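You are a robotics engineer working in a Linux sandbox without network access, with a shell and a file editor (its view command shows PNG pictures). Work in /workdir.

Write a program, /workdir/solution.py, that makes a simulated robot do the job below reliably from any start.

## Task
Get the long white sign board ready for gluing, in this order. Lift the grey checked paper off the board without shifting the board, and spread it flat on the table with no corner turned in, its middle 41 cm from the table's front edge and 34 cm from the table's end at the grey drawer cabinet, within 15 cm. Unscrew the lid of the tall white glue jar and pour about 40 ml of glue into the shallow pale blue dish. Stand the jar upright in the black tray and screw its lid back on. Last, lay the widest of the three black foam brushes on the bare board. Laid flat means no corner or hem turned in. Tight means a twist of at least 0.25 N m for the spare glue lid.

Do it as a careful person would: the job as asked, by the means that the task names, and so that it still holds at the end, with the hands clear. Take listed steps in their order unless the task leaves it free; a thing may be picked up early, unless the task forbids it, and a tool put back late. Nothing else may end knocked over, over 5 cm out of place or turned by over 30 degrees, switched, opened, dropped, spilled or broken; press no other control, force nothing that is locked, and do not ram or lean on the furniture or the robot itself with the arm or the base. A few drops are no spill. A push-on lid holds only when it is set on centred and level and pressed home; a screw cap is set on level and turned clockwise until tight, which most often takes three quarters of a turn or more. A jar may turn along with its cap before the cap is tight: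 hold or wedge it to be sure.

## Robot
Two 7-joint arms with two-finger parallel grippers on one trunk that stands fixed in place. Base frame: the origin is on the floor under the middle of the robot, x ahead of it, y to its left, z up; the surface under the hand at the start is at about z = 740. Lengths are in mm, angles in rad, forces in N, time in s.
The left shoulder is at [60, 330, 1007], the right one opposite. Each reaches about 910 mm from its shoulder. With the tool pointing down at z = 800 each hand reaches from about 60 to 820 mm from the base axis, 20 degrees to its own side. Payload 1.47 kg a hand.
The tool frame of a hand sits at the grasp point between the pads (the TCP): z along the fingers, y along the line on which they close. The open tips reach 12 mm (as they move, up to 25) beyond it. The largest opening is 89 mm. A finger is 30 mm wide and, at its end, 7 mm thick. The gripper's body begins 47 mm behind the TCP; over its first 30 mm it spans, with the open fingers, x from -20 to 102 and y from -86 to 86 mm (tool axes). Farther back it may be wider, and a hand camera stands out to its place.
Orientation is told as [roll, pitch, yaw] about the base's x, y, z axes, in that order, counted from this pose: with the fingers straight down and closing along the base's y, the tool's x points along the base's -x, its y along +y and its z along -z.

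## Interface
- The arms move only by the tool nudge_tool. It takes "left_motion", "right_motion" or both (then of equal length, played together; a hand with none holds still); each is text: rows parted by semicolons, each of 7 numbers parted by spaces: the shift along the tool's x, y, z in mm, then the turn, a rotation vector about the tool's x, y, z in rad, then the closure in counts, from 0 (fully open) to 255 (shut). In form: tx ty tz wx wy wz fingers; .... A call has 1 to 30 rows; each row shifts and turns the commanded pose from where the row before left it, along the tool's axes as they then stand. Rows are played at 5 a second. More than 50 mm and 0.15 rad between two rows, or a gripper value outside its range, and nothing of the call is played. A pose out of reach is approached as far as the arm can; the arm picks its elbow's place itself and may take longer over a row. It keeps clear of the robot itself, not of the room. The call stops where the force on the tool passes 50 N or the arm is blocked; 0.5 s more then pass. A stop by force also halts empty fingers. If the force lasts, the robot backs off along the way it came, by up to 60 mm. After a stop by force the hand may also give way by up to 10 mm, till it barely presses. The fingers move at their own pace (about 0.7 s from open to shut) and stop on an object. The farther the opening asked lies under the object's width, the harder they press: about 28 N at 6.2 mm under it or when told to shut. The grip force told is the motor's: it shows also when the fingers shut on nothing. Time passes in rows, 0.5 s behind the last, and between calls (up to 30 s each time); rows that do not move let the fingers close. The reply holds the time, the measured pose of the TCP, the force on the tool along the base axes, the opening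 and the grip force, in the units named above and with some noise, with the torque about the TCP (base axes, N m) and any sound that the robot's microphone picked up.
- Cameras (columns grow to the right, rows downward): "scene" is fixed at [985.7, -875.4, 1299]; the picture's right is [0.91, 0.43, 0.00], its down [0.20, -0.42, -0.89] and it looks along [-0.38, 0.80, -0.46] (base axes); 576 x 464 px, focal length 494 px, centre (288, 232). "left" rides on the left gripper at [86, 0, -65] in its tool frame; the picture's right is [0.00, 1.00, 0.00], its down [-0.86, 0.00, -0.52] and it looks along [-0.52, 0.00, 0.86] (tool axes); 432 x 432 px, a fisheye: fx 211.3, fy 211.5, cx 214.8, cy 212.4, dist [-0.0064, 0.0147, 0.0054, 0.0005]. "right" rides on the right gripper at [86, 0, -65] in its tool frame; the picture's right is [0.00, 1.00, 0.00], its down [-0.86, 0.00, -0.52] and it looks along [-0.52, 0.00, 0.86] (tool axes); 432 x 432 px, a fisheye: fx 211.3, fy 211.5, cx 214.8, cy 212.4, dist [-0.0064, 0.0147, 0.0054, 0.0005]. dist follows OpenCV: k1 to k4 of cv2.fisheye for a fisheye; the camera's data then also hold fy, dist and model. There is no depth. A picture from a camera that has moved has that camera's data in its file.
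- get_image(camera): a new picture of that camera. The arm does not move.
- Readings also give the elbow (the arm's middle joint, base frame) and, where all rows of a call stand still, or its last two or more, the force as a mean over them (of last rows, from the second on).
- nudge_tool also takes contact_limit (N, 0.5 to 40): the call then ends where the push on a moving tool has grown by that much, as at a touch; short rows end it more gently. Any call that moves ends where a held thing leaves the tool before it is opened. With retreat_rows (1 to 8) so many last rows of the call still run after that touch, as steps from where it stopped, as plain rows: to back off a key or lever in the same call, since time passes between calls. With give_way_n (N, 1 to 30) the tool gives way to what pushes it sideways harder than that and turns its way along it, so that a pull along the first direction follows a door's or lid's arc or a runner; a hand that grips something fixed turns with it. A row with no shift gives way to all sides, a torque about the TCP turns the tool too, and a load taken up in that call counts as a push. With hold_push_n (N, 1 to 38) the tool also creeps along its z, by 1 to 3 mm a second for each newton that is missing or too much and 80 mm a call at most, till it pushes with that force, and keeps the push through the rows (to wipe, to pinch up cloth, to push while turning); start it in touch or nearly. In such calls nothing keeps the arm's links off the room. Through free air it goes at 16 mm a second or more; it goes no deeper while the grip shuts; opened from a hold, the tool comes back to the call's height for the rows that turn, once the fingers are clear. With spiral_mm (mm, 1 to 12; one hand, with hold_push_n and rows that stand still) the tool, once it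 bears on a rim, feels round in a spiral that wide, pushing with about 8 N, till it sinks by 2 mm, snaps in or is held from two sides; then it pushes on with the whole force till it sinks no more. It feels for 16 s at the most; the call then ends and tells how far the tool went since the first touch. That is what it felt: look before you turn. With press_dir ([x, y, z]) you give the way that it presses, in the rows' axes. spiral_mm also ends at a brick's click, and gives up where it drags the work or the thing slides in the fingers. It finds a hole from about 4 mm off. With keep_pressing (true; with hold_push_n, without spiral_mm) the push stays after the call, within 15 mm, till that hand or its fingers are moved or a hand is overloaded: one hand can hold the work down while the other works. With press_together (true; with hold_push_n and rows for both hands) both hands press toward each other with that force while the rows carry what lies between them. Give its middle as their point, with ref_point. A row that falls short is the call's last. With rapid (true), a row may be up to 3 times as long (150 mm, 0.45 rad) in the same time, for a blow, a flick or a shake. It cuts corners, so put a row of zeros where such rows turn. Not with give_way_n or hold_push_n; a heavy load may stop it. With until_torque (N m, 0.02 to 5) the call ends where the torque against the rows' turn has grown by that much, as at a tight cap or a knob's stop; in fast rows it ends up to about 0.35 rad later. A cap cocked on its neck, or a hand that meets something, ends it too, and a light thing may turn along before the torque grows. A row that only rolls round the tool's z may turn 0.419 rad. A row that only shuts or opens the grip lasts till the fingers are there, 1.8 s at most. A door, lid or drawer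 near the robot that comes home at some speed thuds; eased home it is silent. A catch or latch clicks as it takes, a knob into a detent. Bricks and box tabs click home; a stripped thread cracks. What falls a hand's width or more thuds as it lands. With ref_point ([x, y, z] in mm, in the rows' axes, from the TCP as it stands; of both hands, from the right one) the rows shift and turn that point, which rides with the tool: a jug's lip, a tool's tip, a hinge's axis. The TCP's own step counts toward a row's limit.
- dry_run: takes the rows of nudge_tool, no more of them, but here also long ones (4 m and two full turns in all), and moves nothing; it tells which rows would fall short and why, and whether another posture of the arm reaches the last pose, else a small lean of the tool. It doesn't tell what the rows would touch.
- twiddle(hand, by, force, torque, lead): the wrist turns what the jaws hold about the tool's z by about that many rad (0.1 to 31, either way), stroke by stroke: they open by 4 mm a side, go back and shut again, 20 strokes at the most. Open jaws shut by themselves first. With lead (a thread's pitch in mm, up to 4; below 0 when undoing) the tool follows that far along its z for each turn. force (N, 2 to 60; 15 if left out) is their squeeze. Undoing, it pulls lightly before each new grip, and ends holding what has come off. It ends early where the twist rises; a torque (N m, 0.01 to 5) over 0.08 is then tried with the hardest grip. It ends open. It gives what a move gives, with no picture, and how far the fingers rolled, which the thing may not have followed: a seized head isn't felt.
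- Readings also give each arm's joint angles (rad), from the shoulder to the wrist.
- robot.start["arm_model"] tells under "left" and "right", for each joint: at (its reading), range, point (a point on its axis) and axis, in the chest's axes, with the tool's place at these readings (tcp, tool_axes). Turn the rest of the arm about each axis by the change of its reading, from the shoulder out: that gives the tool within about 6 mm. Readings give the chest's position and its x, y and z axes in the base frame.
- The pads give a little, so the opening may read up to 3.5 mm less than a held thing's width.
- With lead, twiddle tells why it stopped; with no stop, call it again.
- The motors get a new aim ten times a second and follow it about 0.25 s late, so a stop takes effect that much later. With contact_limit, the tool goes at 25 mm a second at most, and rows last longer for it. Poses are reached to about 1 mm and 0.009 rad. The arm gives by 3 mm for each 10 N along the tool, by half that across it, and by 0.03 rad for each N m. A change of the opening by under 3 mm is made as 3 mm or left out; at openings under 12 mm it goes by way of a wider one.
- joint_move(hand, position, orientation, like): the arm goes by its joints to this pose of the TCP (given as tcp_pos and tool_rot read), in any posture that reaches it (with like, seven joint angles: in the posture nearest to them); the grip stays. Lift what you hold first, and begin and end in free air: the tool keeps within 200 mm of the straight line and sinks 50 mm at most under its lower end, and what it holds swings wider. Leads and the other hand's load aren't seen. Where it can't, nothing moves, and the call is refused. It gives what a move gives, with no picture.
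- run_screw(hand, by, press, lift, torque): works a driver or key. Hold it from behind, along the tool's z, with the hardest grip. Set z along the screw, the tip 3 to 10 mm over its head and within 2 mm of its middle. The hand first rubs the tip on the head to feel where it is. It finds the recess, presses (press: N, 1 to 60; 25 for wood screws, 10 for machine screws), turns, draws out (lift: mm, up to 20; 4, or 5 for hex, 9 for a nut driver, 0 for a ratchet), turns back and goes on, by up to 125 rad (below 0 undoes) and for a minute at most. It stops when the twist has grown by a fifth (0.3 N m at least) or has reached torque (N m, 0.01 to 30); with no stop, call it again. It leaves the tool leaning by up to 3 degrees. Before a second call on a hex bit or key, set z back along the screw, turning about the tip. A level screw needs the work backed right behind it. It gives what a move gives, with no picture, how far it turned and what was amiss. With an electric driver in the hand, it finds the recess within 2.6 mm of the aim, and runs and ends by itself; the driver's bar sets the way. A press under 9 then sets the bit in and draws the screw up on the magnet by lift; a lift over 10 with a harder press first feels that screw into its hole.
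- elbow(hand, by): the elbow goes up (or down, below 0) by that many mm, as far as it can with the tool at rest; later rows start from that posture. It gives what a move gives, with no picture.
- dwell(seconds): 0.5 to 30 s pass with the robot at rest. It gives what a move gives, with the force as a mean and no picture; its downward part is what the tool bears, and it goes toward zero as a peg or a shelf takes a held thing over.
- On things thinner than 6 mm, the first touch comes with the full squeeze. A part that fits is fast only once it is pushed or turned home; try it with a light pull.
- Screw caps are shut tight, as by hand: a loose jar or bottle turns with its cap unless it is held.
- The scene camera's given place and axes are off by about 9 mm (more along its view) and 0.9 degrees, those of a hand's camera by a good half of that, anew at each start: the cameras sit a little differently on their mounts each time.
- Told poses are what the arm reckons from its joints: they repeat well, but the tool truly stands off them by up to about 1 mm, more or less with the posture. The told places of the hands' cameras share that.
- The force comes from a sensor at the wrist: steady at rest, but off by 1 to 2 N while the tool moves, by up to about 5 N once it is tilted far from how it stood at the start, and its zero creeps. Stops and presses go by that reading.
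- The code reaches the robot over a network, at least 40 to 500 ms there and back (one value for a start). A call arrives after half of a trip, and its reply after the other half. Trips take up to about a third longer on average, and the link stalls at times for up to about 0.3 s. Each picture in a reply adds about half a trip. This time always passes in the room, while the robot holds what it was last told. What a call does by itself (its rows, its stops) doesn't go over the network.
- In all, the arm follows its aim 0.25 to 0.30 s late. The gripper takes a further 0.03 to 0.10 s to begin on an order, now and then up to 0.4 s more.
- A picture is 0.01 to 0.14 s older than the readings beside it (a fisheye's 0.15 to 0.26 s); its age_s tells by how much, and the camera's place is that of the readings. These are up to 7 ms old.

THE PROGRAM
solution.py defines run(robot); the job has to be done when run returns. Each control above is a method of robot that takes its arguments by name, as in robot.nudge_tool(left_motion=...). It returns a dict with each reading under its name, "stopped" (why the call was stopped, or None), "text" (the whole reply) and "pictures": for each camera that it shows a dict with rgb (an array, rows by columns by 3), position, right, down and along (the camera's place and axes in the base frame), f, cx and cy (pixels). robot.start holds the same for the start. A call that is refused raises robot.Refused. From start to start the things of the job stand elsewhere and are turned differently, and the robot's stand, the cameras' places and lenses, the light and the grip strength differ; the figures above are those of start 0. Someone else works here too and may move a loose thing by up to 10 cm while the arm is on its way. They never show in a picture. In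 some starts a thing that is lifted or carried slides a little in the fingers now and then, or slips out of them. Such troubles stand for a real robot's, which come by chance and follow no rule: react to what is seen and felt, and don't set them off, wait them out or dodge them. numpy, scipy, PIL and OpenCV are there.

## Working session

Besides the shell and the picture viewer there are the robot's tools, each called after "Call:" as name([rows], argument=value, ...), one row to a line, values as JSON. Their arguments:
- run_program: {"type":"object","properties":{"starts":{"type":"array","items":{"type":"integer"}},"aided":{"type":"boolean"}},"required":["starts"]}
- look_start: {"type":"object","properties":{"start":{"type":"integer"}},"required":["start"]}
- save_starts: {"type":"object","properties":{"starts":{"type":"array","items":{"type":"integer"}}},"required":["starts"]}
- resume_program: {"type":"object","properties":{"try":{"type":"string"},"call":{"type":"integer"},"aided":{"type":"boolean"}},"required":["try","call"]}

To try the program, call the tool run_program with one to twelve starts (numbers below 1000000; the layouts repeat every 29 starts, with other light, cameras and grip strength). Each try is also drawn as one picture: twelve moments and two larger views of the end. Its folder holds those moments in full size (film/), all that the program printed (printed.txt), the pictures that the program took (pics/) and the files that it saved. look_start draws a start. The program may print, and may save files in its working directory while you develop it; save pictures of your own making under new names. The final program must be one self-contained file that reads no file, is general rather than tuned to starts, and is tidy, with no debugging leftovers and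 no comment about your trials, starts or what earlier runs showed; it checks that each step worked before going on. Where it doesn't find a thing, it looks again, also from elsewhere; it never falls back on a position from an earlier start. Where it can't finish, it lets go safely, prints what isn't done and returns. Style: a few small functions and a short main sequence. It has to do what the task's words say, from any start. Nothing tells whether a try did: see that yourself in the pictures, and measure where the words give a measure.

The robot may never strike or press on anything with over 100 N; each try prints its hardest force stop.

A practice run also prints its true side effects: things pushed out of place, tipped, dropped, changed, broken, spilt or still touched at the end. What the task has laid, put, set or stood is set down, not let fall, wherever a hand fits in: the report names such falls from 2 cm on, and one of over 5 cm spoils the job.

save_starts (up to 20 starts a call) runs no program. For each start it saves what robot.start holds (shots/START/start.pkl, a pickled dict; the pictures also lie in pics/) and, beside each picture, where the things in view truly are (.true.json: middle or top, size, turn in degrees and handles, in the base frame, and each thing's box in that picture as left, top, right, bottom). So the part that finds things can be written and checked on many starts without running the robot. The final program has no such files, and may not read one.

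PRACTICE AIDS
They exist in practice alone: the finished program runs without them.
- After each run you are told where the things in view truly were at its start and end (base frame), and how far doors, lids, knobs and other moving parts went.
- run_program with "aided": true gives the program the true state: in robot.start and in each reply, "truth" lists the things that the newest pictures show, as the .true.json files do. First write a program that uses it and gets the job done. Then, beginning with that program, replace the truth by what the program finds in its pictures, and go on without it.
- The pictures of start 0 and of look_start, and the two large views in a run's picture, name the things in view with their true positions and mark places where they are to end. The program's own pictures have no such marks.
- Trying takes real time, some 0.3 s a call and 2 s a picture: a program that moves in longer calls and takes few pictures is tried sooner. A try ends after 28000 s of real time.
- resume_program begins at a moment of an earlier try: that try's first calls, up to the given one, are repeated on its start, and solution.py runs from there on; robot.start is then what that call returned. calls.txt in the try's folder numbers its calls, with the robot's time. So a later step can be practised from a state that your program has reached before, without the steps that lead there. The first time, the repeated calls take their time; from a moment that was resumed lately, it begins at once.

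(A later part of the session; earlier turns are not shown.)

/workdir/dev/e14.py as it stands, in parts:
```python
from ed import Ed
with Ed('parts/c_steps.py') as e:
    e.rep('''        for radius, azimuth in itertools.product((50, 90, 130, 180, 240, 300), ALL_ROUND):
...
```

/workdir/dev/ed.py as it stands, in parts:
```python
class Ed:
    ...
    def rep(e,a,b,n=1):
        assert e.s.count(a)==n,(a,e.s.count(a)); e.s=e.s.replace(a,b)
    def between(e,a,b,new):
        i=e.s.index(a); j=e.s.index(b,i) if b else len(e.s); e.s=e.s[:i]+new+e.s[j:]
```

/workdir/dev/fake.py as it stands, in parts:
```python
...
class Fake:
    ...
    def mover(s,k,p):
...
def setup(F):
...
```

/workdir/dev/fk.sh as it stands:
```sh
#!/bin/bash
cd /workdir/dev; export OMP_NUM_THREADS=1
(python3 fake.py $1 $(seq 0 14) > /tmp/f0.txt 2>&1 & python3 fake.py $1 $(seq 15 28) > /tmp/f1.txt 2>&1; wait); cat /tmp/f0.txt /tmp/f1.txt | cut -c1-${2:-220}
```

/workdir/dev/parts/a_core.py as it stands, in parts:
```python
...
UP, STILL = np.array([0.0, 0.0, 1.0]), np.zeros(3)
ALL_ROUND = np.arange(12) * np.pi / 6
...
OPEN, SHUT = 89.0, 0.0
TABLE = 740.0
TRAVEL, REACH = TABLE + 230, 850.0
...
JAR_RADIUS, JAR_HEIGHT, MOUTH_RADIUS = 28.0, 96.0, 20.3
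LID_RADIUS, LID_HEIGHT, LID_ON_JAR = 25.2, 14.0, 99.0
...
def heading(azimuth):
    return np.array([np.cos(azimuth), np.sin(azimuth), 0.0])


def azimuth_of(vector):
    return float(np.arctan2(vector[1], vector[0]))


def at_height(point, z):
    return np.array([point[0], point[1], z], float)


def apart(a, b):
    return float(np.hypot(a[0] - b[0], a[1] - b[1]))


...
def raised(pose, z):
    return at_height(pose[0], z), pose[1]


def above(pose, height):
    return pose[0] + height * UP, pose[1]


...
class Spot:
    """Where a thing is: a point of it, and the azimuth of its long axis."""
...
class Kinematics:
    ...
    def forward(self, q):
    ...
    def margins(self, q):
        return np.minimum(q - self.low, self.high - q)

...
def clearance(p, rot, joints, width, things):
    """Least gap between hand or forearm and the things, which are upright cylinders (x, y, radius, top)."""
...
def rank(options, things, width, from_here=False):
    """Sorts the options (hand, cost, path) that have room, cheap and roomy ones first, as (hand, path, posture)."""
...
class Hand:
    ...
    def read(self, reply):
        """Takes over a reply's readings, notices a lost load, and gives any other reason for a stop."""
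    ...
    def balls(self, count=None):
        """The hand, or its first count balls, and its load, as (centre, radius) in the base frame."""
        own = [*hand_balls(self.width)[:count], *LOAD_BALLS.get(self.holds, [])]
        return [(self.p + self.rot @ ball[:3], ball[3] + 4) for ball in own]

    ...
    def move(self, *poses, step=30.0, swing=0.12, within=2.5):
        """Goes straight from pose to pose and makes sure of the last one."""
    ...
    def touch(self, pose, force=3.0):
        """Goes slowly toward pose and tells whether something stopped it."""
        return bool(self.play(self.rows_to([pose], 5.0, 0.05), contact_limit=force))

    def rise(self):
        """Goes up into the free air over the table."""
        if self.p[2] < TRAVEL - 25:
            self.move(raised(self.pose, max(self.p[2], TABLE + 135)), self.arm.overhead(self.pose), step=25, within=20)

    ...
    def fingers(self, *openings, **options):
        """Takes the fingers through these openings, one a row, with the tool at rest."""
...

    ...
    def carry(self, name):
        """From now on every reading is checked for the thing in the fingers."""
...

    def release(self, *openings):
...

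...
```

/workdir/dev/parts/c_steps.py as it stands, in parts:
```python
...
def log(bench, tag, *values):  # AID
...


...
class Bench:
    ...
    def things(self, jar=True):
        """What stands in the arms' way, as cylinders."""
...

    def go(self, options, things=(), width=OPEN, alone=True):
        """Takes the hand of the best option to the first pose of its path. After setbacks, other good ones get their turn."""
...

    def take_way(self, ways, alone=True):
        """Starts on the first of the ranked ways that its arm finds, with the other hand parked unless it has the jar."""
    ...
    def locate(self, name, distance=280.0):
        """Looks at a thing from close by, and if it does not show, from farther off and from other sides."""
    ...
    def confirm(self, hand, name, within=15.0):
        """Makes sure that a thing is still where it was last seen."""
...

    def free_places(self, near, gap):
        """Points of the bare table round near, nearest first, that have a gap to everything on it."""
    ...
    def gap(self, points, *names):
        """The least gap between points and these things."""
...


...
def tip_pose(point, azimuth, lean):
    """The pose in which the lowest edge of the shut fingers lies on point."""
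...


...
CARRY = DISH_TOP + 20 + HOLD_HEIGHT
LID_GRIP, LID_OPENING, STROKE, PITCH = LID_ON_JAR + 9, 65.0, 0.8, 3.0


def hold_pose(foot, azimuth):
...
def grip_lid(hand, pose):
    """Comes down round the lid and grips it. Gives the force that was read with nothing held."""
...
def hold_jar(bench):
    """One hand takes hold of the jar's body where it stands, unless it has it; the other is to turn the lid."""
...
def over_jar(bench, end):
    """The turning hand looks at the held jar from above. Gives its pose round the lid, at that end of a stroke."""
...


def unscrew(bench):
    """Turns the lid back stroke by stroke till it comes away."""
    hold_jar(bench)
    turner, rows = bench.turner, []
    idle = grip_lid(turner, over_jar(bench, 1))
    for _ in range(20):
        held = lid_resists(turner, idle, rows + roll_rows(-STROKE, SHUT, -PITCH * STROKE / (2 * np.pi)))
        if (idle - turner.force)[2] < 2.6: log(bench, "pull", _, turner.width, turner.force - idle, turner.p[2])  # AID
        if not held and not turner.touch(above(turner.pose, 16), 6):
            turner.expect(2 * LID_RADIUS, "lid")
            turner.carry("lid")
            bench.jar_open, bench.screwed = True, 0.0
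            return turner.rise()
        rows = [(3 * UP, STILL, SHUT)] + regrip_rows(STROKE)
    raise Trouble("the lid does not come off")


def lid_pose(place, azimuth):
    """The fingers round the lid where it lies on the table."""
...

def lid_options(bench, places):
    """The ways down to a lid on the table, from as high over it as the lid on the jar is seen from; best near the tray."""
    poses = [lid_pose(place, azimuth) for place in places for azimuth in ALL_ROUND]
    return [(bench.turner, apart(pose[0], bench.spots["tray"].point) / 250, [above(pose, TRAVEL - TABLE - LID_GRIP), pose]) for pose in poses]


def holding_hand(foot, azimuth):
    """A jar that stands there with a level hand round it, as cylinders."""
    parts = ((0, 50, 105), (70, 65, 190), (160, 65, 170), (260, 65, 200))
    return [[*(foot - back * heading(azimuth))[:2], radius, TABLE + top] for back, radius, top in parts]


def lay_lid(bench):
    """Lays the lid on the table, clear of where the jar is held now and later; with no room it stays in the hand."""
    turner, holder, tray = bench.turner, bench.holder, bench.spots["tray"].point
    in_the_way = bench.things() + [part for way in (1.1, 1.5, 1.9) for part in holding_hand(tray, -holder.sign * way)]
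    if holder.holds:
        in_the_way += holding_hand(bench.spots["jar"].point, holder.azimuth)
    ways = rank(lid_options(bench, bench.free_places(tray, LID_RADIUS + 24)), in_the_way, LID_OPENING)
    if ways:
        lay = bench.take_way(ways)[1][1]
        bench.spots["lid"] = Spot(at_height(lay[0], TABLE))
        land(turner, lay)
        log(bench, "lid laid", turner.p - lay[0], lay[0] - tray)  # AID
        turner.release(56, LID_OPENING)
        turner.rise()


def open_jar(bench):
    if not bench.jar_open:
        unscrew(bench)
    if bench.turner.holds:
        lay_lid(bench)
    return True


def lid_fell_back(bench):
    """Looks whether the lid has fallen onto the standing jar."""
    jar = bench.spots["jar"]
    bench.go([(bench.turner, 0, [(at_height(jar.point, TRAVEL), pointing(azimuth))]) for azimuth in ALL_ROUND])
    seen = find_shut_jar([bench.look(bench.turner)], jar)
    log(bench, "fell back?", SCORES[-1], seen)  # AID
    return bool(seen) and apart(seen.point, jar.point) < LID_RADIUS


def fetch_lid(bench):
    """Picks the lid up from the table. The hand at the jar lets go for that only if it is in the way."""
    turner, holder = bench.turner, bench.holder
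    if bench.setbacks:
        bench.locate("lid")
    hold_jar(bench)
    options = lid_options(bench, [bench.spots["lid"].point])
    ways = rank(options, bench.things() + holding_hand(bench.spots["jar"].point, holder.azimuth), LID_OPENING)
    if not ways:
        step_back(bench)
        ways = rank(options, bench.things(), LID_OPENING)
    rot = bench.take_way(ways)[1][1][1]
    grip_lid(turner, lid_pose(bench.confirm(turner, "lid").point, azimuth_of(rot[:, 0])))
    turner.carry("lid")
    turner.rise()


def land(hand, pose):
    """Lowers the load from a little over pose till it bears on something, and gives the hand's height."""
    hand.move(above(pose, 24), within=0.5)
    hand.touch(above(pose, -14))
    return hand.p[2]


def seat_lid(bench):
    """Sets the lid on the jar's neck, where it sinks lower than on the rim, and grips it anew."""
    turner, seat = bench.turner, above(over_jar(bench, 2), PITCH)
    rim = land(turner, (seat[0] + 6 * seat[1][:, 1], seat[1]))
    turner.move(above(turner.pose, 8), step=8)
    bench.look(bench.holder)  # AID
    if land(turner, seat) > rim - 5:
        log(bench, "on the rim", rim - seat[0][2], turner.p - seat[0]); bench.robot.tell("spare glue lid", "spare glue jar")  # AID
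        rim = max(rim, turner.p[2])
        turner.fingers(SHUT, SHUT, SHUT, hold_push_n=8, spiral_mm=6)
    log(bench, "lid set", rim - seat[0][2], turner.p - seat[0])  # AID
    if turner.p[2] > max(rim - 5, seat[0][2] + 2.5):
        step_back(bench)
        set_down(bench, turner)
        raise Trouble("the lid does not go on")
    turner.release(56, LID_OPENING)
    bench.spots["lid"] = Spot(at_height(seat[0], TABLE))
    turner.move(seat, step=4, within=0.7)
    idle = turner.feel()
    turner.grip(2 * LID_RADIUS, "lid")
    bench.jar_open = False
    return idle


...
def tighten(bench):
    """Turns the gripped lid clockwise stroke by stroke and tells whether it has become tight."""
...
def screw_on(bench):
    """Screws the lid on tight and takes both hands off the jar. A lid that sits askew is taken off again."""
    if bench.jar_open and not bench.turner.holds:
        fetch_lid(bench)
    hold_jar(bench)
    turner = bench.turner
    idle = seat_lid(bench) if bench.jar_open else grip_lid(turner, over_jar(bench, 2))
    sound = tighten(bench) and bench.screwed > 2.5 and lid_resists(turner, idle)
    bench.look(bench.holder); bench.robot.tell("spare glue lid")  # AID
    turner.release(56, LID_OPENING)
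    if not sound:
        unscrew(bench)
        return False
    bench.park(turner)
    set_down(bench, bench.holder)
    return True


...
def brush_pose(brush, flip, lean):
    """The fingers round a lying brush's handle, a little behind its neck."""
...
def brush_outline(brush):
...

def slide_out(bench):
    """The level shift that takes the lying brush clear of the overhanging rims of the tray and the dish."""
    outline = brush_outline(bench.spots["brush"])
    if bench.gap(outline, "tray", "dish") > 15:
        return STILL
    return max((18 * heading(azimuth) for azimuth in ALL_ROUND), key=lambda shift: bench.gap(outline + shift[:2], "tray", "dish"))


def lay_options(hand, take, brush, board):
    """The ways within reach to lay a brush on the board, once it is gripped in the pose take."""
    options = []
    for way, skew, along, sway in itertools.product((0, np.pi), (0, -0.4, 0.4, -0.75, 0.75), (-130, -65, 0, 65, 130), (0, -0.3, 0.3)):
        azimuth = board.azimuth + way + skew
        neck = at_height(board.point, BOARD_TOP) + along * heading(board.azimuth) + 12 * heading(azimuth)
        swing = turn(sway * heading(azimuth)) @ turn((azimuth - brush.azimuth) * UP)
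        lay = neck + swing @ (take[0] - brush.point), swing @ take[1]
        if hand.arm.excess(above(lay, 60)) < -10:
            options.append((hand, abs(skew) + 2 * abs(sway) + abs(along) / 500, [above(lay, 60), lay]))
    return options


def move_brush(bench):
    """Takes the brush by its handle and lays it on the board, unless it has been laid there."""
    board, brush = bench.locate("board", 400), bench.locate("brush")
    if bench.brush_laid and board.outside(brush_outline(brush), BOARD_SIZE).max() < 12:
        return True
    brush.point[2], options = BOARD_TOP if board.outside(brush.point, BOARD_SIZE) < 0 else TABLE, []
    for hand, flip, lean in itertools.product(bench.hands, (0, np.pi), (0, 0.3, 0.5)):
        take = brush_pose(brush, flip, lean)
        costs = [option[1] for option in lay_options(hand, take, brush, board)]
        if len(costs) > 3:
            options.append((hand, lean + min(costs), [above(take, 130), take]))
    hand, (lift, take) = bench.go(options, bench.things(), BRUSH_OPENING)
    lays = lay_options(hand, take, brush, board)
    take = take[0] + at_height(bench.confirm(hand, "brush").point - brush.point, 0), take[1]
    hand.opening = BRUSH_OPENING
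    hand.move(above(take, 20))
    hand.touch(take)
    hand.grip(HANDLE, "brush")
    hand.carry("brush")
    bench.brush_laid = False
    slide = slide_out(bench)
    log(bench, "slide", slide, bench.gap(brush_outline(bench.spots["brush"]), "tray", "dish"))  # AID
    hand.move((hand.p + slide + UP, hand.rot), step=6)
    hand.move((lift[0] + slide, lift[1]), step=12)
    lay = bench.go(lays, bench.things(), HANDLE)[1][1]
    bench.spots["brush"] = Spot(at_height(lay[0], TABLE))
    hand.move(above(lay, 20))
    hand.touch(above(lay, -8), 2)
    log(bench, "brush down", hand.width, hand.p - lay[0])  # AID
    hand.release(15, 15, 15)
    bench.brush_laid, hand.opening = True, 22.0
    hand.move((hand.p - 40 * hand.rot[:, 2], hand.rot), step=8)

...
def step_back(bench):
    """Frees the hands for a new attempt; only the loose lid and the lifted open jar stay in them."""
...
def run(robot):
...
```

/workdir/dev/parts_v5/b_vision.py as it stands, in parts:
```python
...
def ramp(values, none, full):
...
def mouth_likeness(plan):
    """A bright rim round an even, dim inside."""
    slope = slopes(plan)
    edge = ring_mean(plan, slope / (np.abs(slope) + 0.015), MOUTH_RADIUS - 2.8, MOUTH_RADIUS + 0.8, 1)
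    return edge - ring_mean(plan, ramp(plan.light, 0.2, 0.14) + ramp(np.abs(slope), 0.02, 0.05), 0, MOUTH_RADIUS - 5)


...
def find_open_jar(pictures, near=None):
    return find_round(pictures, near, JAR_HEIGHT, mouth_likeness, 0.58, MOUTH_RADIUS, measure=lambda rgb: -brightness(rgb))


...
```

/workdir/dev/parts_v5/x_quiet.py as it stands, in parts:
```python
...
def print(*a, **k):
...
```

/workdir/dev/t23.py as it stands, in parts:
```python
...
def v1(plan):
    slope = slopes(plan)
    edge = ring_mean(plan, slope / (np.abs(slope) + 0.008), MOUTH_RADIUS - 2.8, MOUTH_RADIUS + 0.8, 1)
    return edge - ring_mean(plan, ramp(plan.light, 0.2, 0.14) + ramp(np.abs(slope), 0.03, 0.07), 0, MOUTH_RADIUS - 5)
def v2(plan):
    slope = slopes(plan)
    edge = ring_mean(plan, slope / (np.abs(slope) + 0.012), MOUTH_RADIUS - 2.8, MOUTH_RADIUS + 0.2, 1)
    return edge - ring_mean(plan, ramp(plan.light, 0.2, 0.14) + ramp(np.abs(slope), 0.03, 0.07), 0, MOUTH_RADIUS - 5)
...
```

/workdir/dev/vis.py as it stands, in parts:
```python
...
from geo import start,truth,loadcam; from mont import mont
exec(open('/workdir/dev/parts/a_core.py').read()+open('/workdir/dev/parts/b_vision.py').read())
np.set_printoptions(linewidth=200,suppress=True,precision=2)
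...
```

```bash
cd /workdir; cat dev/fake.py; cat dev/ed.py
```

```text
import sys,time,io,contextlib; sys.path.insert(0,'/workdir/dev')
from geo import start,truth
import vis
exec(open('/workdir/solution.py').read())
np.set_printoptions(linewidth=200,suppress=True,precision=2)
class Refused(Exception): pass
import os; KEYS=os.environ.get('KEYS','TROUBLE,hold plan').split(',')
CLUT=[(643,-439,75,36),(737,-430,40,119),(818,-412,55,115),(1025,155,42,92),(910,-440,48,45)]
class Fake:
    Refused=Refused
    def __init__(s,n,rng=None):
        s.start=start(n); s.W={k:Spot(v.point.copy(),v.azimuth) for k,v in vis.true_spots(n).items()}
        off=s.W['corner'].point-[225,510,740]; s.clut=np.array([[x+off[0],y+off[1],r,740+h] for x,y,r,h in CLUT])
        s.A={k:Kinematics(s.start,k) for k in('left','right')}; s.q={k:np.array(s.start[k+'_joint angles']) for k in s.A}
        s.w={k:89. for k in s.A}; s.held={k:None for k in s.A}; s.t=0; s.lid=6.2; s.lidoff=False; s.tilt=0; s.mz=0; s.gap=99; s.fz=0; s.rng=rng; s.moved=set(); s.calls=0
    def fk(s,k):
        p,r,j,_=s.A[k].forward(s.q[k][None]); return p[0],r[0],j
    def reply(s,stopped=None):
        o={'stopped':stopped,'time_s':s.t}; s.calls+=1
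        for k in s.A:
            p,r,_=s.fk(k); o.update({k+'_tcp_pos':p,k+'_tool_rot':Rotation.from_matrix(r@STRAIGHT_DOWN).as_euler('xyz'),k+'_joint angles':s.q[k],k+'_width':s.w[k],
                k+'_ft_force':[0,0,-4. if s.held[k]=='lid' and s.lid>0 else 0],k+'_moment':[0,0,0.5 if s.held[k]=='lid' and s.lid>=6.2 else 0]})
        return o
    def mover(s,k,p):
        if s.rng is None: return
        for name in ('jar','brush','dish','tray'):
            need={'dish':s.held[k]=='jar' and s.lidoff and s.tilt<0.5,'tray':s.held[k]=='jar' and s.tilt>1}.get(name,not any(s.held.values()) and s.tilt==0 if name=='jar' else s.tilt>1 and not any(s.held.values()))
            if name not in s.moved and need and apart(p,s.W[name].point)<200 and p[2]<1000:
                s.moved.add(name)
                if s.rng.random()<0.5:
                    for _ in range(30):
                        c=s.W[name].point+s.rng.uniform(40,100)*heading(s.rng.uniform(0,6.3)); R=dict(jar=30,brush=70,dish=53,tray=80,**({'lid':25} if 'lid' in s.W else {}))
                        if c[0]>s.W['corner'].point[0]+R[name]*.7 and all(apart(c,s.W[o].point)>R[name]+R[o] for o in R if o!=name) and all(apart(c,t)>t[2]+R[name] for t in s.clut) and not np.all(np.abs(turn(-s.W['board'].azimuth*UP)@(c-s.W['board'].point))[:2]<np.array(BOARD_SIZE)/2+R[name]):
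                            print('   ** moved',name,s.W[name].point,c); s.W[name].point=c; break
    def nudge_tool(s,left_motion=None,right_motion=None,**o):
        k='left' if left_motion else 'right'; p,r,_=s.fk(k); s.t+=0.8
        for row in (left_motion or right_motion).split(';'):
            v=np.array(row.split(),float); assert np.linalg.norm(v[:3])<=50 and np.linalg.norm(v[3:6])<=(0.419 if abs(v[3])+abs(v[4])<1e-6 else 0.15),v
            s.t+=0.2; p2,r2=p+r@v[:3],r@turn(v[3:6]); h=s.held[k]; stop=None
            floor={'jar':(744 if apart(p2,s.W['tray'].point)<60 else 740)+59,'shut':740+LID_GRIP,'lid':744+LID_GRIP+(3 if apart(p2,s.W['jar'].point)<3 else 12) if s.lidoff and apart(p2,s.W['jar'].point)<30 else 763}.get(h,740+(24 if s.w[k]<50 else 21)*-r2[2,2])
            if 'contact_limit' in o and p2[2]<floor and v[:3]@r.T@UP<0: p2[2]=floor; stop='changed by as much'
            p,r=p2,r2; q,j,ok=s.A[k].solve(s.q[k][None],p[None],r[None],12); s.q[k]=q[0]
            s.gap=min(s.gap,clearance(p[None],r[None],j,s.w[k],s.clut)[0]); s.mover(k,p)
            w=np.interp(v[6],[0,50,100,150,200,230,255],[88.8,72,54.1,36.8,18.9,9.9,0])
            if h=='lid' and not s.lidoff:
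                s.lid+=v[5]
                if s.lid>=6.2: s.lid=6.2; stop='torque' if 'until_torque' in o else None
                if s.lid<=0 and p[2]>740+LID_GRIP+15: s.lidoff=True; s.lid=0
            if h=='lid' and not s.lidoff and apart(p,s.W['jar'].point)>12 or h=='lid' and s.lid>5 and p[2]>744+LID_GRIP+12: s.held[k]=h='shut'
            if h=='jar': s.tilt=max(s.tilt,np.arccos(np.clip(r[2,0]/.985,-1,1))); s.W['jar'].point=at_height(p+10*heading(azimuth_of(r[:,2])),740)
            if h=='shut': s.W['jar'].point=at_height(p,740)
            if h in('paper','brush'): s.W[h].point=at_height(p+r@s.rel[0],740); s.W[h].azimuth=azimuth_of(r@s.rel[1])
            size={'jar':55,'lid':50,'shut':50,'paper':1.6,'brush':10}
            if h and w>size[h]:
                if h=='lid' and s.lidoff and apart(p,s.W['jar'].point)<9: s.lidoff=False
                if h=='lid' and s.lidoff: s.W['lid']=Spot(at_height(p,740))
                s.held[k]=h=None
            if not h:
                c='jar' if apart(p,s.W['jar'].point)<20 and r[2,2]>-.3 and p[2]<820 else 'lid' if (apart(p,s.W['lid'].point)<8 and p[2]<770 if s.lidoff else apart(p,s.W['jar'].point)<8 and p[2]<865) else 'brush' if apart(p,s.W['brush'].point)<50 and p[2]<790 else 'paper' if apart(p,s.W['paper'].point)<160 and p[2]<790 else None
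                if c and w<size[c]:
                    s.held[k]=h=c
                    if c in s.W: s.rel=((s.W[c].point-p)@r,heading(s.W[c].azimuth)@r)
            s.w[k]=size[h] if h else w
            if stop: return s.reply(stop)
        return s.reply()
    def joint_move(s,hand,position,orientation,like):
        r=Rotation.from_euler('xyz',orientation).as_matrix()@STRAIGHT_DOWN; q,j,ok=s.A[hand].solve(np.array([like]),np.array([position]),r[None],40)
        if not ok[0]: raise Refused('no way')
        if s.held[hand]=='lid' and s.rng is not None and s.rng.random()<0.3:
            s.held[hand]=None; s.w[hand]=0; s.W['lid']=Spot(at_height(position,740)+s.rng.uniform(70,120)*heading(s.rng.uniform(-1.5,1.5))); print('   ** lid dropped',s.W['lid'].point)
        s.q[hand]=q[0]; s.t+=3; s.mover(hand,np.array(position)); return s.reply()
    def dwell(s,seconds): s.t+=seconds; return s.reply()
def setup(F):
    for name in FINDERS: FINDERS[name]=(lambda name:lambda pics,near=None:(SCORES.append(1),Spot(F.W[name].point.copy(),F.W[name].azimuth))[1])(name)
    Bench.look=lambda b,h:None
    Bench.find=lambda b,name,pics,near=None:(SCORES.append(1),Spot(at_height(F.W[name].point,near.point[2] if near else 740),F.W[name].azimuth))[1]
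    globals()['find_shut_jar']=lambda pics,near=None:None if F.lidoff else F.W['jar']
    globals()['glue_in_dish']=lambda p,d:max(0,100-np.interp(np.degrees(F.tilt),JAR_TILTS,JAR_KEEPS))
    def free(b,near,gap):
        def box(p,sp,size): return np.linalg.norm((np.abs((turn(-sp.azimuth*UP)@(p-sp.point))[:2])-np.array(size)/2).clip(0))
        for off in sorted(ring(40,315,45),key=np.linalg.norm):
            p=at_height(near[:2]+off,TABLE); W=F.W
            if min(box(p,W['tray'],TRAY_SIZE),box(p,W['paper'],PAPER_SIZE),box(p,W['board'],BOARD_SIZE),box(p,W['brush'],(200,50)),apart(p,W['dish'].point)-53,p[0]-W['corner'].point[0],*[apart(p,c)-c[2] for c in F.clut])>gap: yield p
    Bench.free_places=free
if __name__=='__main__':
    seed=int(sys.argv[1]); ns=[int(a) for a in sys.argv[2:]] or range(29)
    for n in ns:
        F=Fake(n,np.random.default_rng(seed*100+n) if seed else None); setup(F); t0=time.time(); buf=io.StringIO()
        with contextlib.redirect_stdout(buf): run(F)
        L=buf.getvalue().splitlines()
        if len(ns)==1: print('\n'.join(L))
        print(n,'t%.0f calls %d cpu%.0f gap%.0f'%(F.t,F.calls,time.time()-t0,F.gap),*dict.fromkeys(l.split(None,2)[2][:60] for l in L if any(w in l for w in KEYS)),*[l for l in L if 'Not done' in l or 'not clear' in l],sep=' | ',flush=True)
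class Ed:
    def __init__(e,name): e.p='/workdir/dev/'+name; e.s=open(e.p).read()
    def __enter__(e): return e
    def __exit__(e,t,*a):
        if t is None: open(e.p,'w').write(e.s)
    def rep(e,a,b,n=1):
        assert e.s.count(a)==n,(a,e.s.count(a)); e.s=e.s.replace(a,b)
    def between(e,a,b,new):
        i=e.s.index(a); j=e.s.index(b,i) if b else len(e.s); e.s=e.s[:i]+new+e.s[j:]
```

```bash
cd /workdir/dev; cp -r parts parts_v6; cat > /tmp/p1.py <<'EOF'
from ed import Ed
with Ed('parts/b_vision.py') as e:
    e.rep('''slope / (np.abs(slope) + 0.015), MOUTH_RADIUS - 2.8, MOUTH_RADIUS + 0.8, 1)''','''slope / (np.abs(slope) + 0.012), MOUTH_RADIUS - 2.8, MOUTH_RADIUS + 0.2, 1)''')
    e.rep('''ramp(np.abs(slope), 0.02, 0.05), 0, MOUTH_RADIUS - 5)''','''ramp(np.abs(slope), 0.03, 0.07), 0, MOUTH_RADIUS - 5)''')
    e.rep('''mouth_likeness, 0.58,''','''mouth_likeness, 0.62,''')
with Ed('parts/c_steps.py') as e:
    e.rep('''LID_GRIP, LID_OPENING, STROKE, PITCH = LID_ON_JAR + 9, 65.0, 0.8, 3.0
''','''LID_GRIP, LID_OPENING, STROKE, PITCH = LID_ON_JAR + 9, 65.0, 0.8, 3.0
LID_CARRY = TRAVEL - LID_ON_JAR + LID_HEIGHT
''')
    e.rep('''            bench.jar_open, bench.screwed = True, 0.0
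            return turner.rise()
''','''            bench.jar_open, bench.screwed = True, 0.0
            return
''')
    e.between('def lid_options(','def lid_fell_back(','''def holding_hand(foot, azimuth):
    """A jar that stands there with a level hand round it, as cylinders."""
    parts = ((0, 50, 105), (70, 65, 190), (160, 65, 170), (260, 65, 200))
    return [[*(foot - back * heading(azimuth))[:2], radius, TABLE + top] for back, radius, top in parts]


def lid_way(bench, places):
    """The turning hand moves off the held jar. Gives its way from there to over the best of the places, low if it can be."""
    turner, foot, azimuth, options = bench.turner, bench.spots["jar"].point, bench.holder.azimuth, []
    aside = at_height(foot + 60 * heading(azimuth), LID_CARRY), turner.rot
    turner.move(raised(turner.pose, LID_CARRY), aside, step=14, within=15)
    for place, way, height in itertools.product(places, ALL_ROUND, (LID_CARRY, TRAVEL)):
        pose = lid_pose(place, way)
        twist = Rotation.from_matrix(turner.rot.T @ pose[1]).magnitude()
        cost = apart(place, bench.spots["tray"].point) / 250 + twist / 8 + (height - LID_CARRY) / 100
        options.append((turner, cost, [turner.pose, raised(turner.pose, height), raised(pose, height), raised(pose, LID_CARRY), pose]))
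    ways = rank(options, bench.things() + holding_hand(foot, azimuth), LID_OPENING, from_here=True)
    log(bench, "lid way", len(options), len(ways), ways and (ways[0][1][1][0][2], apart(ways[0][1][-1][0], turner.p) // 1))  # AID
    return ways and ways[0][1][:-1]


def lay_lid(bench):
    """Lays the lid on the table, clear of where the jar will be held in the tray; with no room it stays in the hand."""
    turner, tray = bench.turner, bench.spots["tray"].point
    later = [part for way in (1.1, 1.5, 1.9) for part in holding_hand(tray, -bench.holder.sign * way)]
    places = (place for place in bench.free_places(tray, LID_RADIUS + 24) if all(apart(place, part) > part[2] + 60 for part in later))
    way = lid_way(bench, itertools.islice(places, 20))
    if way:
        turner.move(*way, step=14, swing=0.08)
        bench.spots["lid"] = Spot(at_height(turner.p, TABLE))
        land(turner, lid_pose(turner.p, azimuth_of(turner.rot[:, 0])))
        log(bench, "lid laid", turner.p - tray)  # AID
        turner.release(56, LID_OPENING)


def open_jar(bench):
    if not bench.jar_open:
        unscrew(bench)
        lay_lid(bench)
    return True


''')
    e.between('def fetch_lid(','def land(','''def fetch_lid(bench):
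    """Brings the lid from the table to the held jar, and tells whether the other hand could keep hold of that."""
    turner, place = bench.turner, bench.spots["lid"].point
    way = lid_way(bench, [place])
    if way:
        turner.move(*way)
    else:
        step_back(bench)
        poses = [lid_pose(place, azimuth) for azimuth in ALL_ROUND]
        bench.go([(turner, 0, [raised(pose, LID_CARRY), pose]) for pose in poses], bench.things(), LID_OPENING)
    grip_lid(turner, lid_pose(bench.confirm(turner, "lid").point, azimuth_of(turner.rot[:, 0])))
    turner.carry("lid")
    if way:
        turner.move(*way[::-1], step=14, swing=0.08)
    return bool(way)


''')
    e.rep('''def seat_lid(bench):
    """Sets the lid on the jar's neck, where it sinks lower than on the rim, and grips it anew."""
    turner, seat = bench.turner, above(over_jar(bench, 2), PITCH)
''','''def seat_lid(bench, seat):
    """Sets the lid on the jar's neck, where it sinks lower than on the rim, and grips it anew."""
    turner = bench.turner
''')
    e.between('''    if bench.jar_open and not bench.turner.holds:
        fetch_lid(bench)''','''    sound = tighten(''','''    to_fetch = bench.jar_open and not bench.turner.holds
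    if to_fetch and bench.setbacks:
        bench.locate("lid")
    hold_jar(bench)
    turner, pose = bench.turner, over_jar(bench, 2)
    if to_fetch and not fetch_lid(bench):
        return False
    idle = seat_lid(bench, above(pose, PITCH)) if bench.jar_open else grip_lid(turner, pose)
''')
    e.between('def slide_out(','def lay_options(','''def steady_tray(bench, hand):
    """The other hand presses on the jar in the tray, so that a brush caught under the tray's rim does not lift them."""
    other, top = bench.other(hand), bench.spots["jar"].point + LID_ON_JAR * UP
    poses = [(lean, tip_pose(top, azimuth, -lean)) for lean in (0, 0.3, 0.6) for azimuth in ALL_ROUND]
    in_the_way = [[*centre[:2], radius, centre[2] + 130] for centre, radius in hand.balls()]
    ways = rank([(other, lean, [above(pose, 100), pose]) for lean, pose in poses], in_the_way, SHUT)
    log(bench, "steady", len(ways), ways and ways[0][1][1][1][:, 2])  # AID
    if ways:
        pose = bench.take_way(ways, alone=False)[1][1]
        bench.confirm(other, "jar")
        other.opening = SHUT
        other.move(above(pose, 15))
        other.touch(above(pose, -10))
        other.fingers(SHUT, SHUT, SHUT, hold_push_n=10, keep_pressing=True, press_dir=(other.rot.T @ -UP).tolist())


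''')
    e.rep('''    for hand, flip, lean in itertools.product(bench.hands, (0, np.pi), (0, 0.3, 0.5)):
        take = brush_pose(brush, flip, lean)
''','''    at_tray = bench.gap(brush_outline(brush), "tray") < 12
    for hand, flip, lean in itertools.product(bench.hands, (0, np.pi), (0, 0.3, 0.5)):
        take = brush_pose(brush, flip, lean)
        crossing = at_tray and hand.sign * (take[0] - bench.spots["jar"].point)[1] < 0
''')
    e.rep('''(hand, lean + min(costs), [above(take, 130), take])''','''(hand, lean + min(costs) + 2 * crossing, [above(take, 130), take])''')
    e.between('''    slide = slide_out(bench)''','''    lay = bench.go(lays''','''    log(bench, "brush gap", hand.side, bench.gap(brush_outline(brush), "tray"))  # AID
    if at_tray:
        steady_tray(bench, hand)
    hand.move(lift, step=12)
''')
with Ed('fake.py') as e:
    e.rep('''        if s.held[hand]=='lid' and s.rng is not None and s.rng.random()<0.3:''','''        if s.held[hand]=='lid' and s.rng is not None and s.rng.random()<0.1:''')
    e.rep('''            if h=='shut': s.W''','''            if h=='lid' and s.lidoff and p[2]>880 and s.rng is not None and s.rng.random()<0.01:
                s.held[k]=h=None; s.W['lid']=Spot(at_height(p,740)+s.rng.uniform(0,40)*heading(s.rng.uniform(0,6.3))); print('   ** lid dropped',s.W['lid'].point)
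            if h=='shut': s.W''')
EOF
PYTHONPATH=. python3 /tmp/p1.py && bash build.sh dev && time KEYS="TROUBLE,lid way,steady" bash fk.sh 0 260
```

```text
0 | t356 calls 164 cpu6 gap45 | lid way 480 18 (np.float64(885.0), 162.0) | lid way 24 20 (np.float64(885.0), 213.0)
1 | t358 calls 167 cpu8 gap89 | lid way 480 7 (np.float64(885.0), 85.0) | lid way 24 14 (np.float64(885.0), 169.0)
2 | t381 calls 177 cpu16 gap90 | lid way 480 303 (np.float64(885.0), 347.0) | lid way 24 14 (np.float64(885.0), 85.0)
3 | t355 calls 165 cpu6 gap92 | lid way 480 369 (np.float64(885.0), 160.0) | lid way 24 13 (np.float64(885.0), 154.0)
4 | t354 calls 166 cpu5 gap87 | lid way 480 92 (np.float64(885.0), 162.0) | lid way 24 10 (np.float64(885.0), 78.0)
5 | t351 calls 165 cpu7 gap99 | lid way 432 200 (np.float64(885.0), 119.0) | lid way 24 14 (np.float64(885.0), 75.0)
6 | t356 calls 164 cpu10 gap56 | lid way 480 324 (np.float64(885.0), 408.0) | lid way 24 18 (np.float64(885.0), 112.0)
7 | t350 calls 163 cpu6 gap82 | lid way 480 216 (np.float64(885.0), 171.0) | lid way 24 16 (np.float64(885.0), 101.0)
8 | t354 calls 163 cpu6 gap58 | lid way 480 282 (np.float64(885.0), 191.0) | lid way 24 20 (np.float64(885.0), 123.0)
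9 | t405 calls 193 cpu6 gap26 | lid way 480 222 (np.float64(885.0), 160.0) | lid way 24 16 (np.float64(885.0), 102.0) | steady 26 [ 0.  0. -1.]
10 | t354 calls 163 cpu6 gap99 | lid way 480 39 (np.float64(885.0), 164.0) | lid way 24 19 (np.float64(885.0), 165.0)
11 | t364 calls 164 cpu5 gap70 | lid way 360 27 (np.float64(970.0), 527.0) | lid way 24 14 (np.float64(885.0), 230.0)
12 | t438 calls 202 cpu8 gap37 | lid way 480 184 (np.float64(885.0), 218.0) | lid way 24 17 (np.float64(885.0), 228.0) | steady 22 [ 0.  0. -1.] | TROUBLE move_brush no arm has a clear way there | Not done (no arm has a clear way there): lay the brush on the b
13 | t358 calls 165 cpu6 gap14 | lid way 384 349 (np.float64(885.0), 365.0) | lid way 24 18 (np.float64(885.0), 114.0)
14 | t389 calls 180 cpu5 gap99 | lid way 480 359 (np.float64(885.0), 175.0) | lid way 24 0 []
15 | t355 calls 163 cpu7 gap99 | lid way 384 84 (np.float64(885.0), 235.0) | lid way 24 18 (np.float64(885.0), 212.0)
16 | t351 calls 162 cpu8 gap97 | lid way 360 137 (np.float64(885.0), 102.0) | lid way 24 18 (np.float64(885.0), 239.0)
17 | t356 calls 163 cpu8 gap86 | lid way 480 107 (np.float64(885.0), 150.0) | lid way 24 19 (np.float64(885.0), 258.0)
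18 | t361 calls 165 cpu6 gap98 | lid way 480 89 (np.float64(970.0), 298.0) | lid way 24 14 (np.float64(885.0), 210.0)
19 | t359 calls 165 cpu7 gap75 | lid way 480 95 (np.float64(885.0), 206.0) | lid way 24 18 (np.float64(885.0), 250.0)
20 | t355 calls 164 cpu9 gap62 | lid way 480 393 (np.float64(885.0), 406.0) | lid way 24 16 (np.float64(885.0), 75.0)
21 | t381 calls 177 cpu6 gap82 | lid way 408 66 (np.float64(885.0), 145.0) | lid way 24 20 (np.float64(885.0), 217.0)
22 | t355 calls 162 cpu7 gap42 | lid way 480 158 (np.float64(885.0), 169.0) | lid way 24 18 (np.float64(885.0), 180.0)
23 | t354 calls 167 cpu8 gap37 | lid way 480 328 (np.float64(885.0), 182.0) | lid way 24 16 (np.float64(885.0), 102.0)
24 | t355 calls 165 cpu7 gap95 | lid way 480 49 (np.float64(885.0), 176.0) | lid way 24 20 (np.float64(885.0), 120.0)
25 | t325 calls 153 cpu6 gap82 | lid way 480 0 []
26 | t354 calls 164 cpu8 gap99 | lid way 480 163 (np.float64(885.0), 143.0) | lid way 24 16 (np.float64(885.0), 169.0)
27 | t356 calls 165 cpu6 gap56 | lid way 432 376 (np.float64(885.0), 389.0) | lid way 24 16 (np.float64(885.0), 75.0)
28 | t352 calls 163 cpu6 gap99 | lid way 480 38 (np.float64(885.0), 160.0) | lid way 24 19 (np.float64(885.0), 165.0)
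real	1m47.531s
user	3m24.826s
sys	0m0.443s
```

```bash
cd /workdir/dev; cat > /tmp/p2.py <<'EOF'
from ed import Ed
with Ed('fake.py') as e:
    e.rep('''s.gap=min(s.gap,clearance(p[None],r[None],j,s.w[k],s.clut)[0]); s.mover(k,p)''','''g=clearance(p[None],r[None],j,s.w[k],s.clut)[0]; s.mover(k,p)
            if g<s.gap: s.gap=g; s.where=(k,h,p.round())''')
    e.rep("s.gap=99;","s.gap=99; s.where='';")
    e.rep("F.gap),*dict","F.gap),F.where if F.gap<40 else '',*dict")
EOF
PYTHONPATH=. python3 /tmp/p2.py; for n in 12 13 14 25; do python3 fake.py 0 $n | grep -v glance | cut -c1-200 | tail -22; done
```

```text
 126.8 #48 pull 7 50 [0 0 0] 854.05
 130.6 #50 lid way 480 184 (np.float64(885.0), 218.0)
 138.8 #53 lid laid [ 135.   -225.01   23.  ]
 182.3 #82 puddle 72 9.62 1
 188.7 #84 puddle 80.79 39.99 1
 193.7 #86 puddle 45 39.99 1
 225.1 #100 lid way 24 17 (np.float64(885.0), 228.0)
 248.9 #111 lid set 9.0 [0. 0. 0.]
   call 130 nudge_tool STOP torque
 290.3 #131 screw 6.25 852.08 50 [0.  0.  0.5]
      true spare glue lid None None None None
 324.1 #148 brush gap right 1.04
 324.1 #148 steady 22 [ 0.  0. -1.]
 351.5 #162 brush down 10 [-0. -0. -8.]
 365.3 #169 TROUBLE move_brush no arm has a clear way there
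 378.5 #175 TROUBLE move_brush no arm has a clear way there
 391.9 #181 TROUBLE move_brush no arm has a clear way there
 405.3 #187 TROUBLE move_brush no arm has a clear way there
 418.7 #193 TROUBLE move_brush no arm has a clear way there
 432.1 #199 TROUBLE move_brush no arm has a clear way there
Not done (no arm has a clear way there): lay the brush on the board.
12 | t438 calls 202 cpu6 gap37 | ('right', None, array([ 839., -444.,  915.])) | hold plan left 0.45 -1.7 [0. 0. 0.] | TROUBLE move_brush no arm has a clear way there | Not done (no arm has a clear wa
  18.0 #6 survey [1 1 1 1 1 1] corner@(225 510) paper@(995 -139) tray@(409 -330) dish@(480 -60) jar@(336 -31) brush@(341 -515)
  41.2 #16 paper lifted right 1.6 [ 0.62  0.16 -0.76]
  55.4 #21 let go
  70.6 #27 hold plan left 0.76 -1.5 [0. 0. 0.]
  77.8 #30 calibrated [ 0. -0.  0.] [0.] jar@(336 -31)
 130.0 #49 pull 7 50 [0 0 0] 854.05
 133.8 #51 lid way 384 349 (np.float64(885.0), 365.0)
 144.2 #54 lid laid [ 90. -90.  23.]
 184.5 #83 puddle 72 9.62 1
 190.9 #85 puddle 80.79 39.99 1
 195.9 #87 puddle 45 39.99 1
 228.9 #101 lid way 24 18 (np.float64(885.0), 114.0)
 250.3 #112 lid set 9.0 [ 0. -0. -0.]
   call 131 nudge_tool STOP torque
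 291.7 #132 screw 6.25 852.08 50 [0.  0.  0.5]
      true spare glue lid None None None None
 325.5 #149 brush gap right 91.57
 338.1 #155 brush down 10 [ 0.  0. -8.]
13 | t358 calls 165 cpu5 gap14 | ('right', None, array([ 499., -420.,  763.])) | hold plan left 0.76 -1.5 [0. 0. 0.]
  18.0 #6 survey [1 1 1 1 1 1] corner@(225 560) paper@(790 -66) tray@(270 -203) dish@(480 -10) jar@(374 28) brush@(291 -523)
  39.8 #15 paper lifted right 1.6 [ 0.1   0.03 -1.  ]
  51.2 #19 let go
  66.8 #25 hold plan left 0.65 -1.7 [0. 0. 0.]
  74.0 #28 calibrated [0. 0. 0.] [0.] jar@(374 28)
 126.2 #47 pull 7 50 [0 0 0] 854.05
 130.0 #49 lid way 480 359 (np.float64(885.0), 175.0)
 137.6 #52 lid laid [135.   0.  23.]
 177.3 #81 puddle 72 9.62 1
 183.7 #83 puddle 80.79 39.99 1
 188.7 #85 puddle 45 39.99 1
 221.7 #99 lid way 24 0 []
 246.5 #111 hold plan left 0.7 -1.5 [0. 0. 0.]
 256.3 #115 calibrated [-0. -0.  0.] [0.] jar@(270 -203)
 281.3 #127 lid set 9.0 [0. 0. 0.]
   call 146 nudge_tool STOP torque
 322.7 #147 screw 6.25 852.08 50 [0.  0.  0.5]
      true spare glue lid None None None None
 356.5 #164 brush gap right 174.7
 369.1 #170 brush down 10 [ 0. -0. -8.]
14 | t389 calls 180 cpu5 gap99 |  | hold plan left 0.65 -1.7 [0. 0. 0.] | hold plan left 0.7 -1.5 [0. 0. 0.]
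  18.0 #6 survey [1 1 1 1 1 1] corner@(225 460) paper@(956 -121) tray@(272 -265) dish@(480 -110) jar@(355 -71) brush@(426 -568)
  39.6 #15 paper lifted right 1.6 [ 0.45  0.17 -0.88]
  53.0 #20 let go
  68.2 #26 hold plan right 0.51 1.7 [0. 0. 0.]
  78.4 #30 calibrated [ 0. -0. -0.] [0.] jar@(355 -71)
 130.6 #49 pull 7 50 [0 0 0] 854.05
 134.4 #51 lid way 480 0 []
 171.3 #78 puddle 72 9.62 1
 177.7 #80 puddle 80.79 39.99 1
 182.7 #82 puddle 45 39.99 1
 220.5 #101 lid set 9.0 [-0. -0. -0.]
   call 120 nudge_tool STOP torque
 261.9 #121 screw 6.25 852.08 50 [0.  0.  0.5]
      true spare glue lid None None None None
 292.7 #137 brush gap right 181.35
 305.3 #143 brush down 10 [-0.  0. -8.]
25 | t325 calls 153 cpu4 gap82 |  | hold plan right 0.51 1.7 [0. 0. 0.]
```

```bash
cd /workdir/dev; cat > t24.py <<'EOF'
import sys; sys.argv=['x']
exec(open('fake.py').read().split("if __name__")[0])
import traceback
_rank=rank
def rank(options,things,width,from_here=False):
    r=_rank(options,things,width,from_here)
    if not r and options:
        print('EMPTY',[f.name for f in traceback.extract_stack()][-5:-1])
        hand=options[0][0]; arm=hand.arm
        if from_here:
            q=hand.joints[None]; p,rot,j,_=arm.forward(q)
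            cols=[[arm.shoulder[0], side * arm.shoulder[1], 65, arm.shoulder[2] + 40] for side in (1, -1)]
            print(hand.side,hand.p,'margins',arm.margins(q),'elbow',j[0,3],'clear',[clearance(p,rot,j,width,np.array([t]))[0].round() for t in cols+list(things)])
    return r
for n in (12,14,25):
    F=Fake(n); setup(F); buf=io.StringIO()
    with contextlib.redirect_stdout(buf): run(F)
    L=buf.getvalue().splitlines(); print(n,*[l for l in L if 'EMPTY' in l or 'margins' in l][:4],sep='\n')
EOF
python3 t24.py
```

```text
12
EMPTY ['run', 'insist', 'move_brush', 'go']
EMPTY ['run', 'insist', 'move_brush', 'go']
EMPTY ['run', 'insist', 'move_brush', 'go']
EMPTY ['run', 'insist', 'move_brush', 'go']
14
EMPTY ['insist', 'screw_on', 'fetch_lid', 'lid_way']
right [ 239.72 -254.79  885.  ] margins [[2.6  0.99 2.99 0.13 2.99 1.96 0.66]] elbow [-141.22 -432.34 1200.96] clear [np.float64(44.0), np.float64(322.0), np.float64(281.0), np.float64(35.0), np.float64(19.0), np.float64(29.0), np.float64(117.0), np.float64(202.0)]
25
EMPTY ['insist', 'open_jar', 'lay_lid', 'lid_way']
left [347.27 -11.5  885.  ] margins [[1.88 2.03 2.75 0.9  3.04 2.25 0.24]] elbow [  97.21  281.53 1298.25] clear [np.float64(182.0), np.float64(296.0), np.float64(125.0), np.float64(32.0), np.float64(17.0), np.float64(29.0), np.float64(117.0), np.float64(202.0)]
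```

```bash
cd /workdir/dev; cat > /tmp/p2.py <<'EOF'
from ed import Ed
with Ed('fake.py') as e:
    e.rep("if c and w<size[c]:","if c and w<size[c]<s.w[k]:")
with Ed('parts/c_steps.py') as e:
    e.between('def lid_way(','def open_jar(','''def lid_way(bench, places):
    """The turning hand moves off the held jar. Gives its way, low if it can be, round the other hand to the best of the places."""
    turner, foot, ahead, options = bench.turner, bench.spots["jar"].point, heading(bench.holder.azimuth), []
    turner.move(raised(turner.pose, LID_CARRY), (at_height(foot + 60 * ahead, LID_CARRY), turner.rot), step=14, within=15)
    for place, azimuth, height in itertools.product(places, ALL_ROUND, (LID_CARRY, TRAVEL)):
        pose = lid_pose(place, azimuth)
        bend = place + max((turner.p - place) @ ahead, 0) * ahead, pose[1]
        twist = Rotation.from_matrix(turner.rot.T @ pose[1]).magnitude()
        cost = apart(place, bench.spots["tray"].point) / 250 + twist / 8 + (height - LID_CARRY) / 100
        level = [raised(corner, height) for corner in (turner.pose, bend, pose)]
        options.append((turner, cost, [turner.pose, *level, raised(pose, LID_CARRY), pose]))
    ways = rank(options, bench.things() + holding_hand(foot, bench.holder.azimuth), LID_OPENING, from_here=True)
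    log(bench, "lid way", len(options), len(ways), *(ways and (ways[0][1][1][0][2], apart(ways[0][1][-1][0], turner.p))))  # AID
    return ways and ways[0][1][:-1]


def lay_lid(bench):
    """Lays the lid on the table, clear of where the jar is held now and later; with no room it stays in the hand."""
    turner, holder, tray = bench.turner, bench.holder, bench.spots["tray"].point
    holds = [(bench.spots["jar"].point, holder.azimuth)] + [(tray, -holder.sign * way) for way in (1.1, 1.5, 1.9)]
    taken = [part for hold in holds for part in holding_hand(*hold)]
    places = (place for place in bench.free_places(tray, LID_RADIUS + 24) if all(apart(place, part) > part[2] + 60 for part in taken))
    way = lid_way(bench, itertools.islice(places, 20))
    if way:
        turner.move(*way, step=14, swing=0.08)
        bench.spots["lid"] = Spot(at_height(turner.p, TABLE))
        land(turner, lid_pose(turner.p, azimuth_of(turner.rot[:, 0])))
        log(bench, "lid laid", turner.p - tray)  # AID
        turner.release(56, LID_OPENING)


''')
EOF
PYTHONPATH=. python3 /tmp/p2.py && bash build.sh dev && time KEYS="TROUBLE,lid way,steady" bash fk.sh 0 260
```

```text
0 | t358 calls 165 cpu8 gap45 |  | lid way 72 30 885.0 113.22 | lid way 24 20 885.0 255.62
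1 | t359 calls 167 cpu5 gap89 |  | lid way 288 28 885.0 85.26 | lid way 24 14 885.0 169.67
2 | t381 calls 177 cpu15 gap90 |  | lid way 480 333 885.0 347.68 | lid way 24 14 885.0 85.49
3 | t357 calls 165 cpu6 gap92 |  | lid way 480 369 885.0 160.09 | lid way 24 16 885.0 154.64
4 | t354 calls 166 cpu6 gap87 |  | lid way 336 132 885.0 162.19 | lid way 24 10 885.0 78.84
5 | t352 calls 165 cpu6 gap99 |  | lid way 264 200 885.0 119.06 | lid way 24 14 885.0 75.89
6 | t356 calls 164 cpu8 gap56 |  | lid way 480 324 885.0 408.11 | lid way 24 18 885.0 112.22
7 | t351 calls 163 cpu7 gap82 |  | lid way 480 331 885.0 171.66 | lid way 24 16 885.0 101.32
8 | t356 calls 163 cpu6 gap68 |  | lid way 480 374 885.0 210.98 | lid way 24 18 885.0 102.37
9 | t368 calls 174 cpu7 gap26 | ('right', None, array([ 507., -189.,  799.])) | lid way 480 248 885.0 160.11 | lid way 24 16 885.0 102.37 | steady 26 [ 0.  0. -1.]
10 | t363 calls 165 cpu6 gap99 |  | lid way 96 60 885.0 413.51 | lid way 24 16 885.0 262.4
11 | t367 calls 165 cpu7 gap68 |  | lid way 72 55 885.0 527.95 | lid way 24 16 885.0 230.97
12 | t376 calls 173 cpu7 gap99 |  | lid way 384 287 885.0 332.1 | lid way 24 16 885.0 202.16 | steady 22 [ 0.  0. -1.]
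13 | t359 calls 166 cpu5 gap14 | ('right', None, array([ 499., -420.,  763.])) | lid way 384 349 885.0 365.44 | lid way 24 18 885.0 114.33
14 | t389 calls 180 cpu6 gap99 |  | lid way 480 358 885.0 175.82 | lid way 24 0
15 | t364 calls 165 cpu6 gap99 |  | lid way 144 108 885.0 424.22 | lid way 24 16 885.0 230.96
16 | t356 calls 163 cpu10 gap97 |  | lid way 216 164 885.0 263.91 | lid way 24 16 885.0 199.73
17 | t364 calls 165 cpu6 gap76 |  | lid way 216 141 885.0 311.62 | lid way 24 16 885.0 294.91
18 | t363 calls 166 cpu6 gap97 |  | lid way 264 179 885.0 298.94 | lid way 24 16 885.0 210.39
19 | t362 calls 166 cpu6 gap98 |  | lid way 240 163 885.0 269.95 | lid way 24 16 885.0 202.35
20 | t356 calls 164 cpu6 gap62 |  | lid way 480 393 885.0 406.93 | lid way 24 16 885.0 75.89
21 | t382 calls 177 cpu8 gap82 |  | lid way 72 64 885.0 145.62 | lid way 24 20 885.0 217.0
22 | t354 calls 162 cpu5 gap42 |  | lid way 240 204 885.0 154.17 | lid way 24 18 885.0 101.32
23 | t355 calls 167 cpu6 gap37 | ('right', None, array([ 704., -281.,  764.])) | lid way 480 328 885.0 182.66 | lid way 24 16 885.0 102.39
24 | t361 calls 166 cpu7 gap94 |  | lid way 192 126 885.0 203.49 | lid way 24 18 885.0 278.1
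25 | t325 calls 153 cpu7 gap82 |  | lid way 216 0
26 | t360 calls 165 cpu8 gap99 |  | lid way 288 197 885.0 368.72 | lid way 24 14 885.0 132.27
27 | t356 calls 165 cpu7 gap56 |  | lid way 432 376 885.0 389.5 | lid way 24 16 885.0 75.27
28 | t353 calls 163 cpu6 gap99 |  | lid way 264 167 885.0 173.7 | lid way 24 18 885.0 120.23
real	1m44.976s
user	3m17.306s
sys	0m0.354s
```

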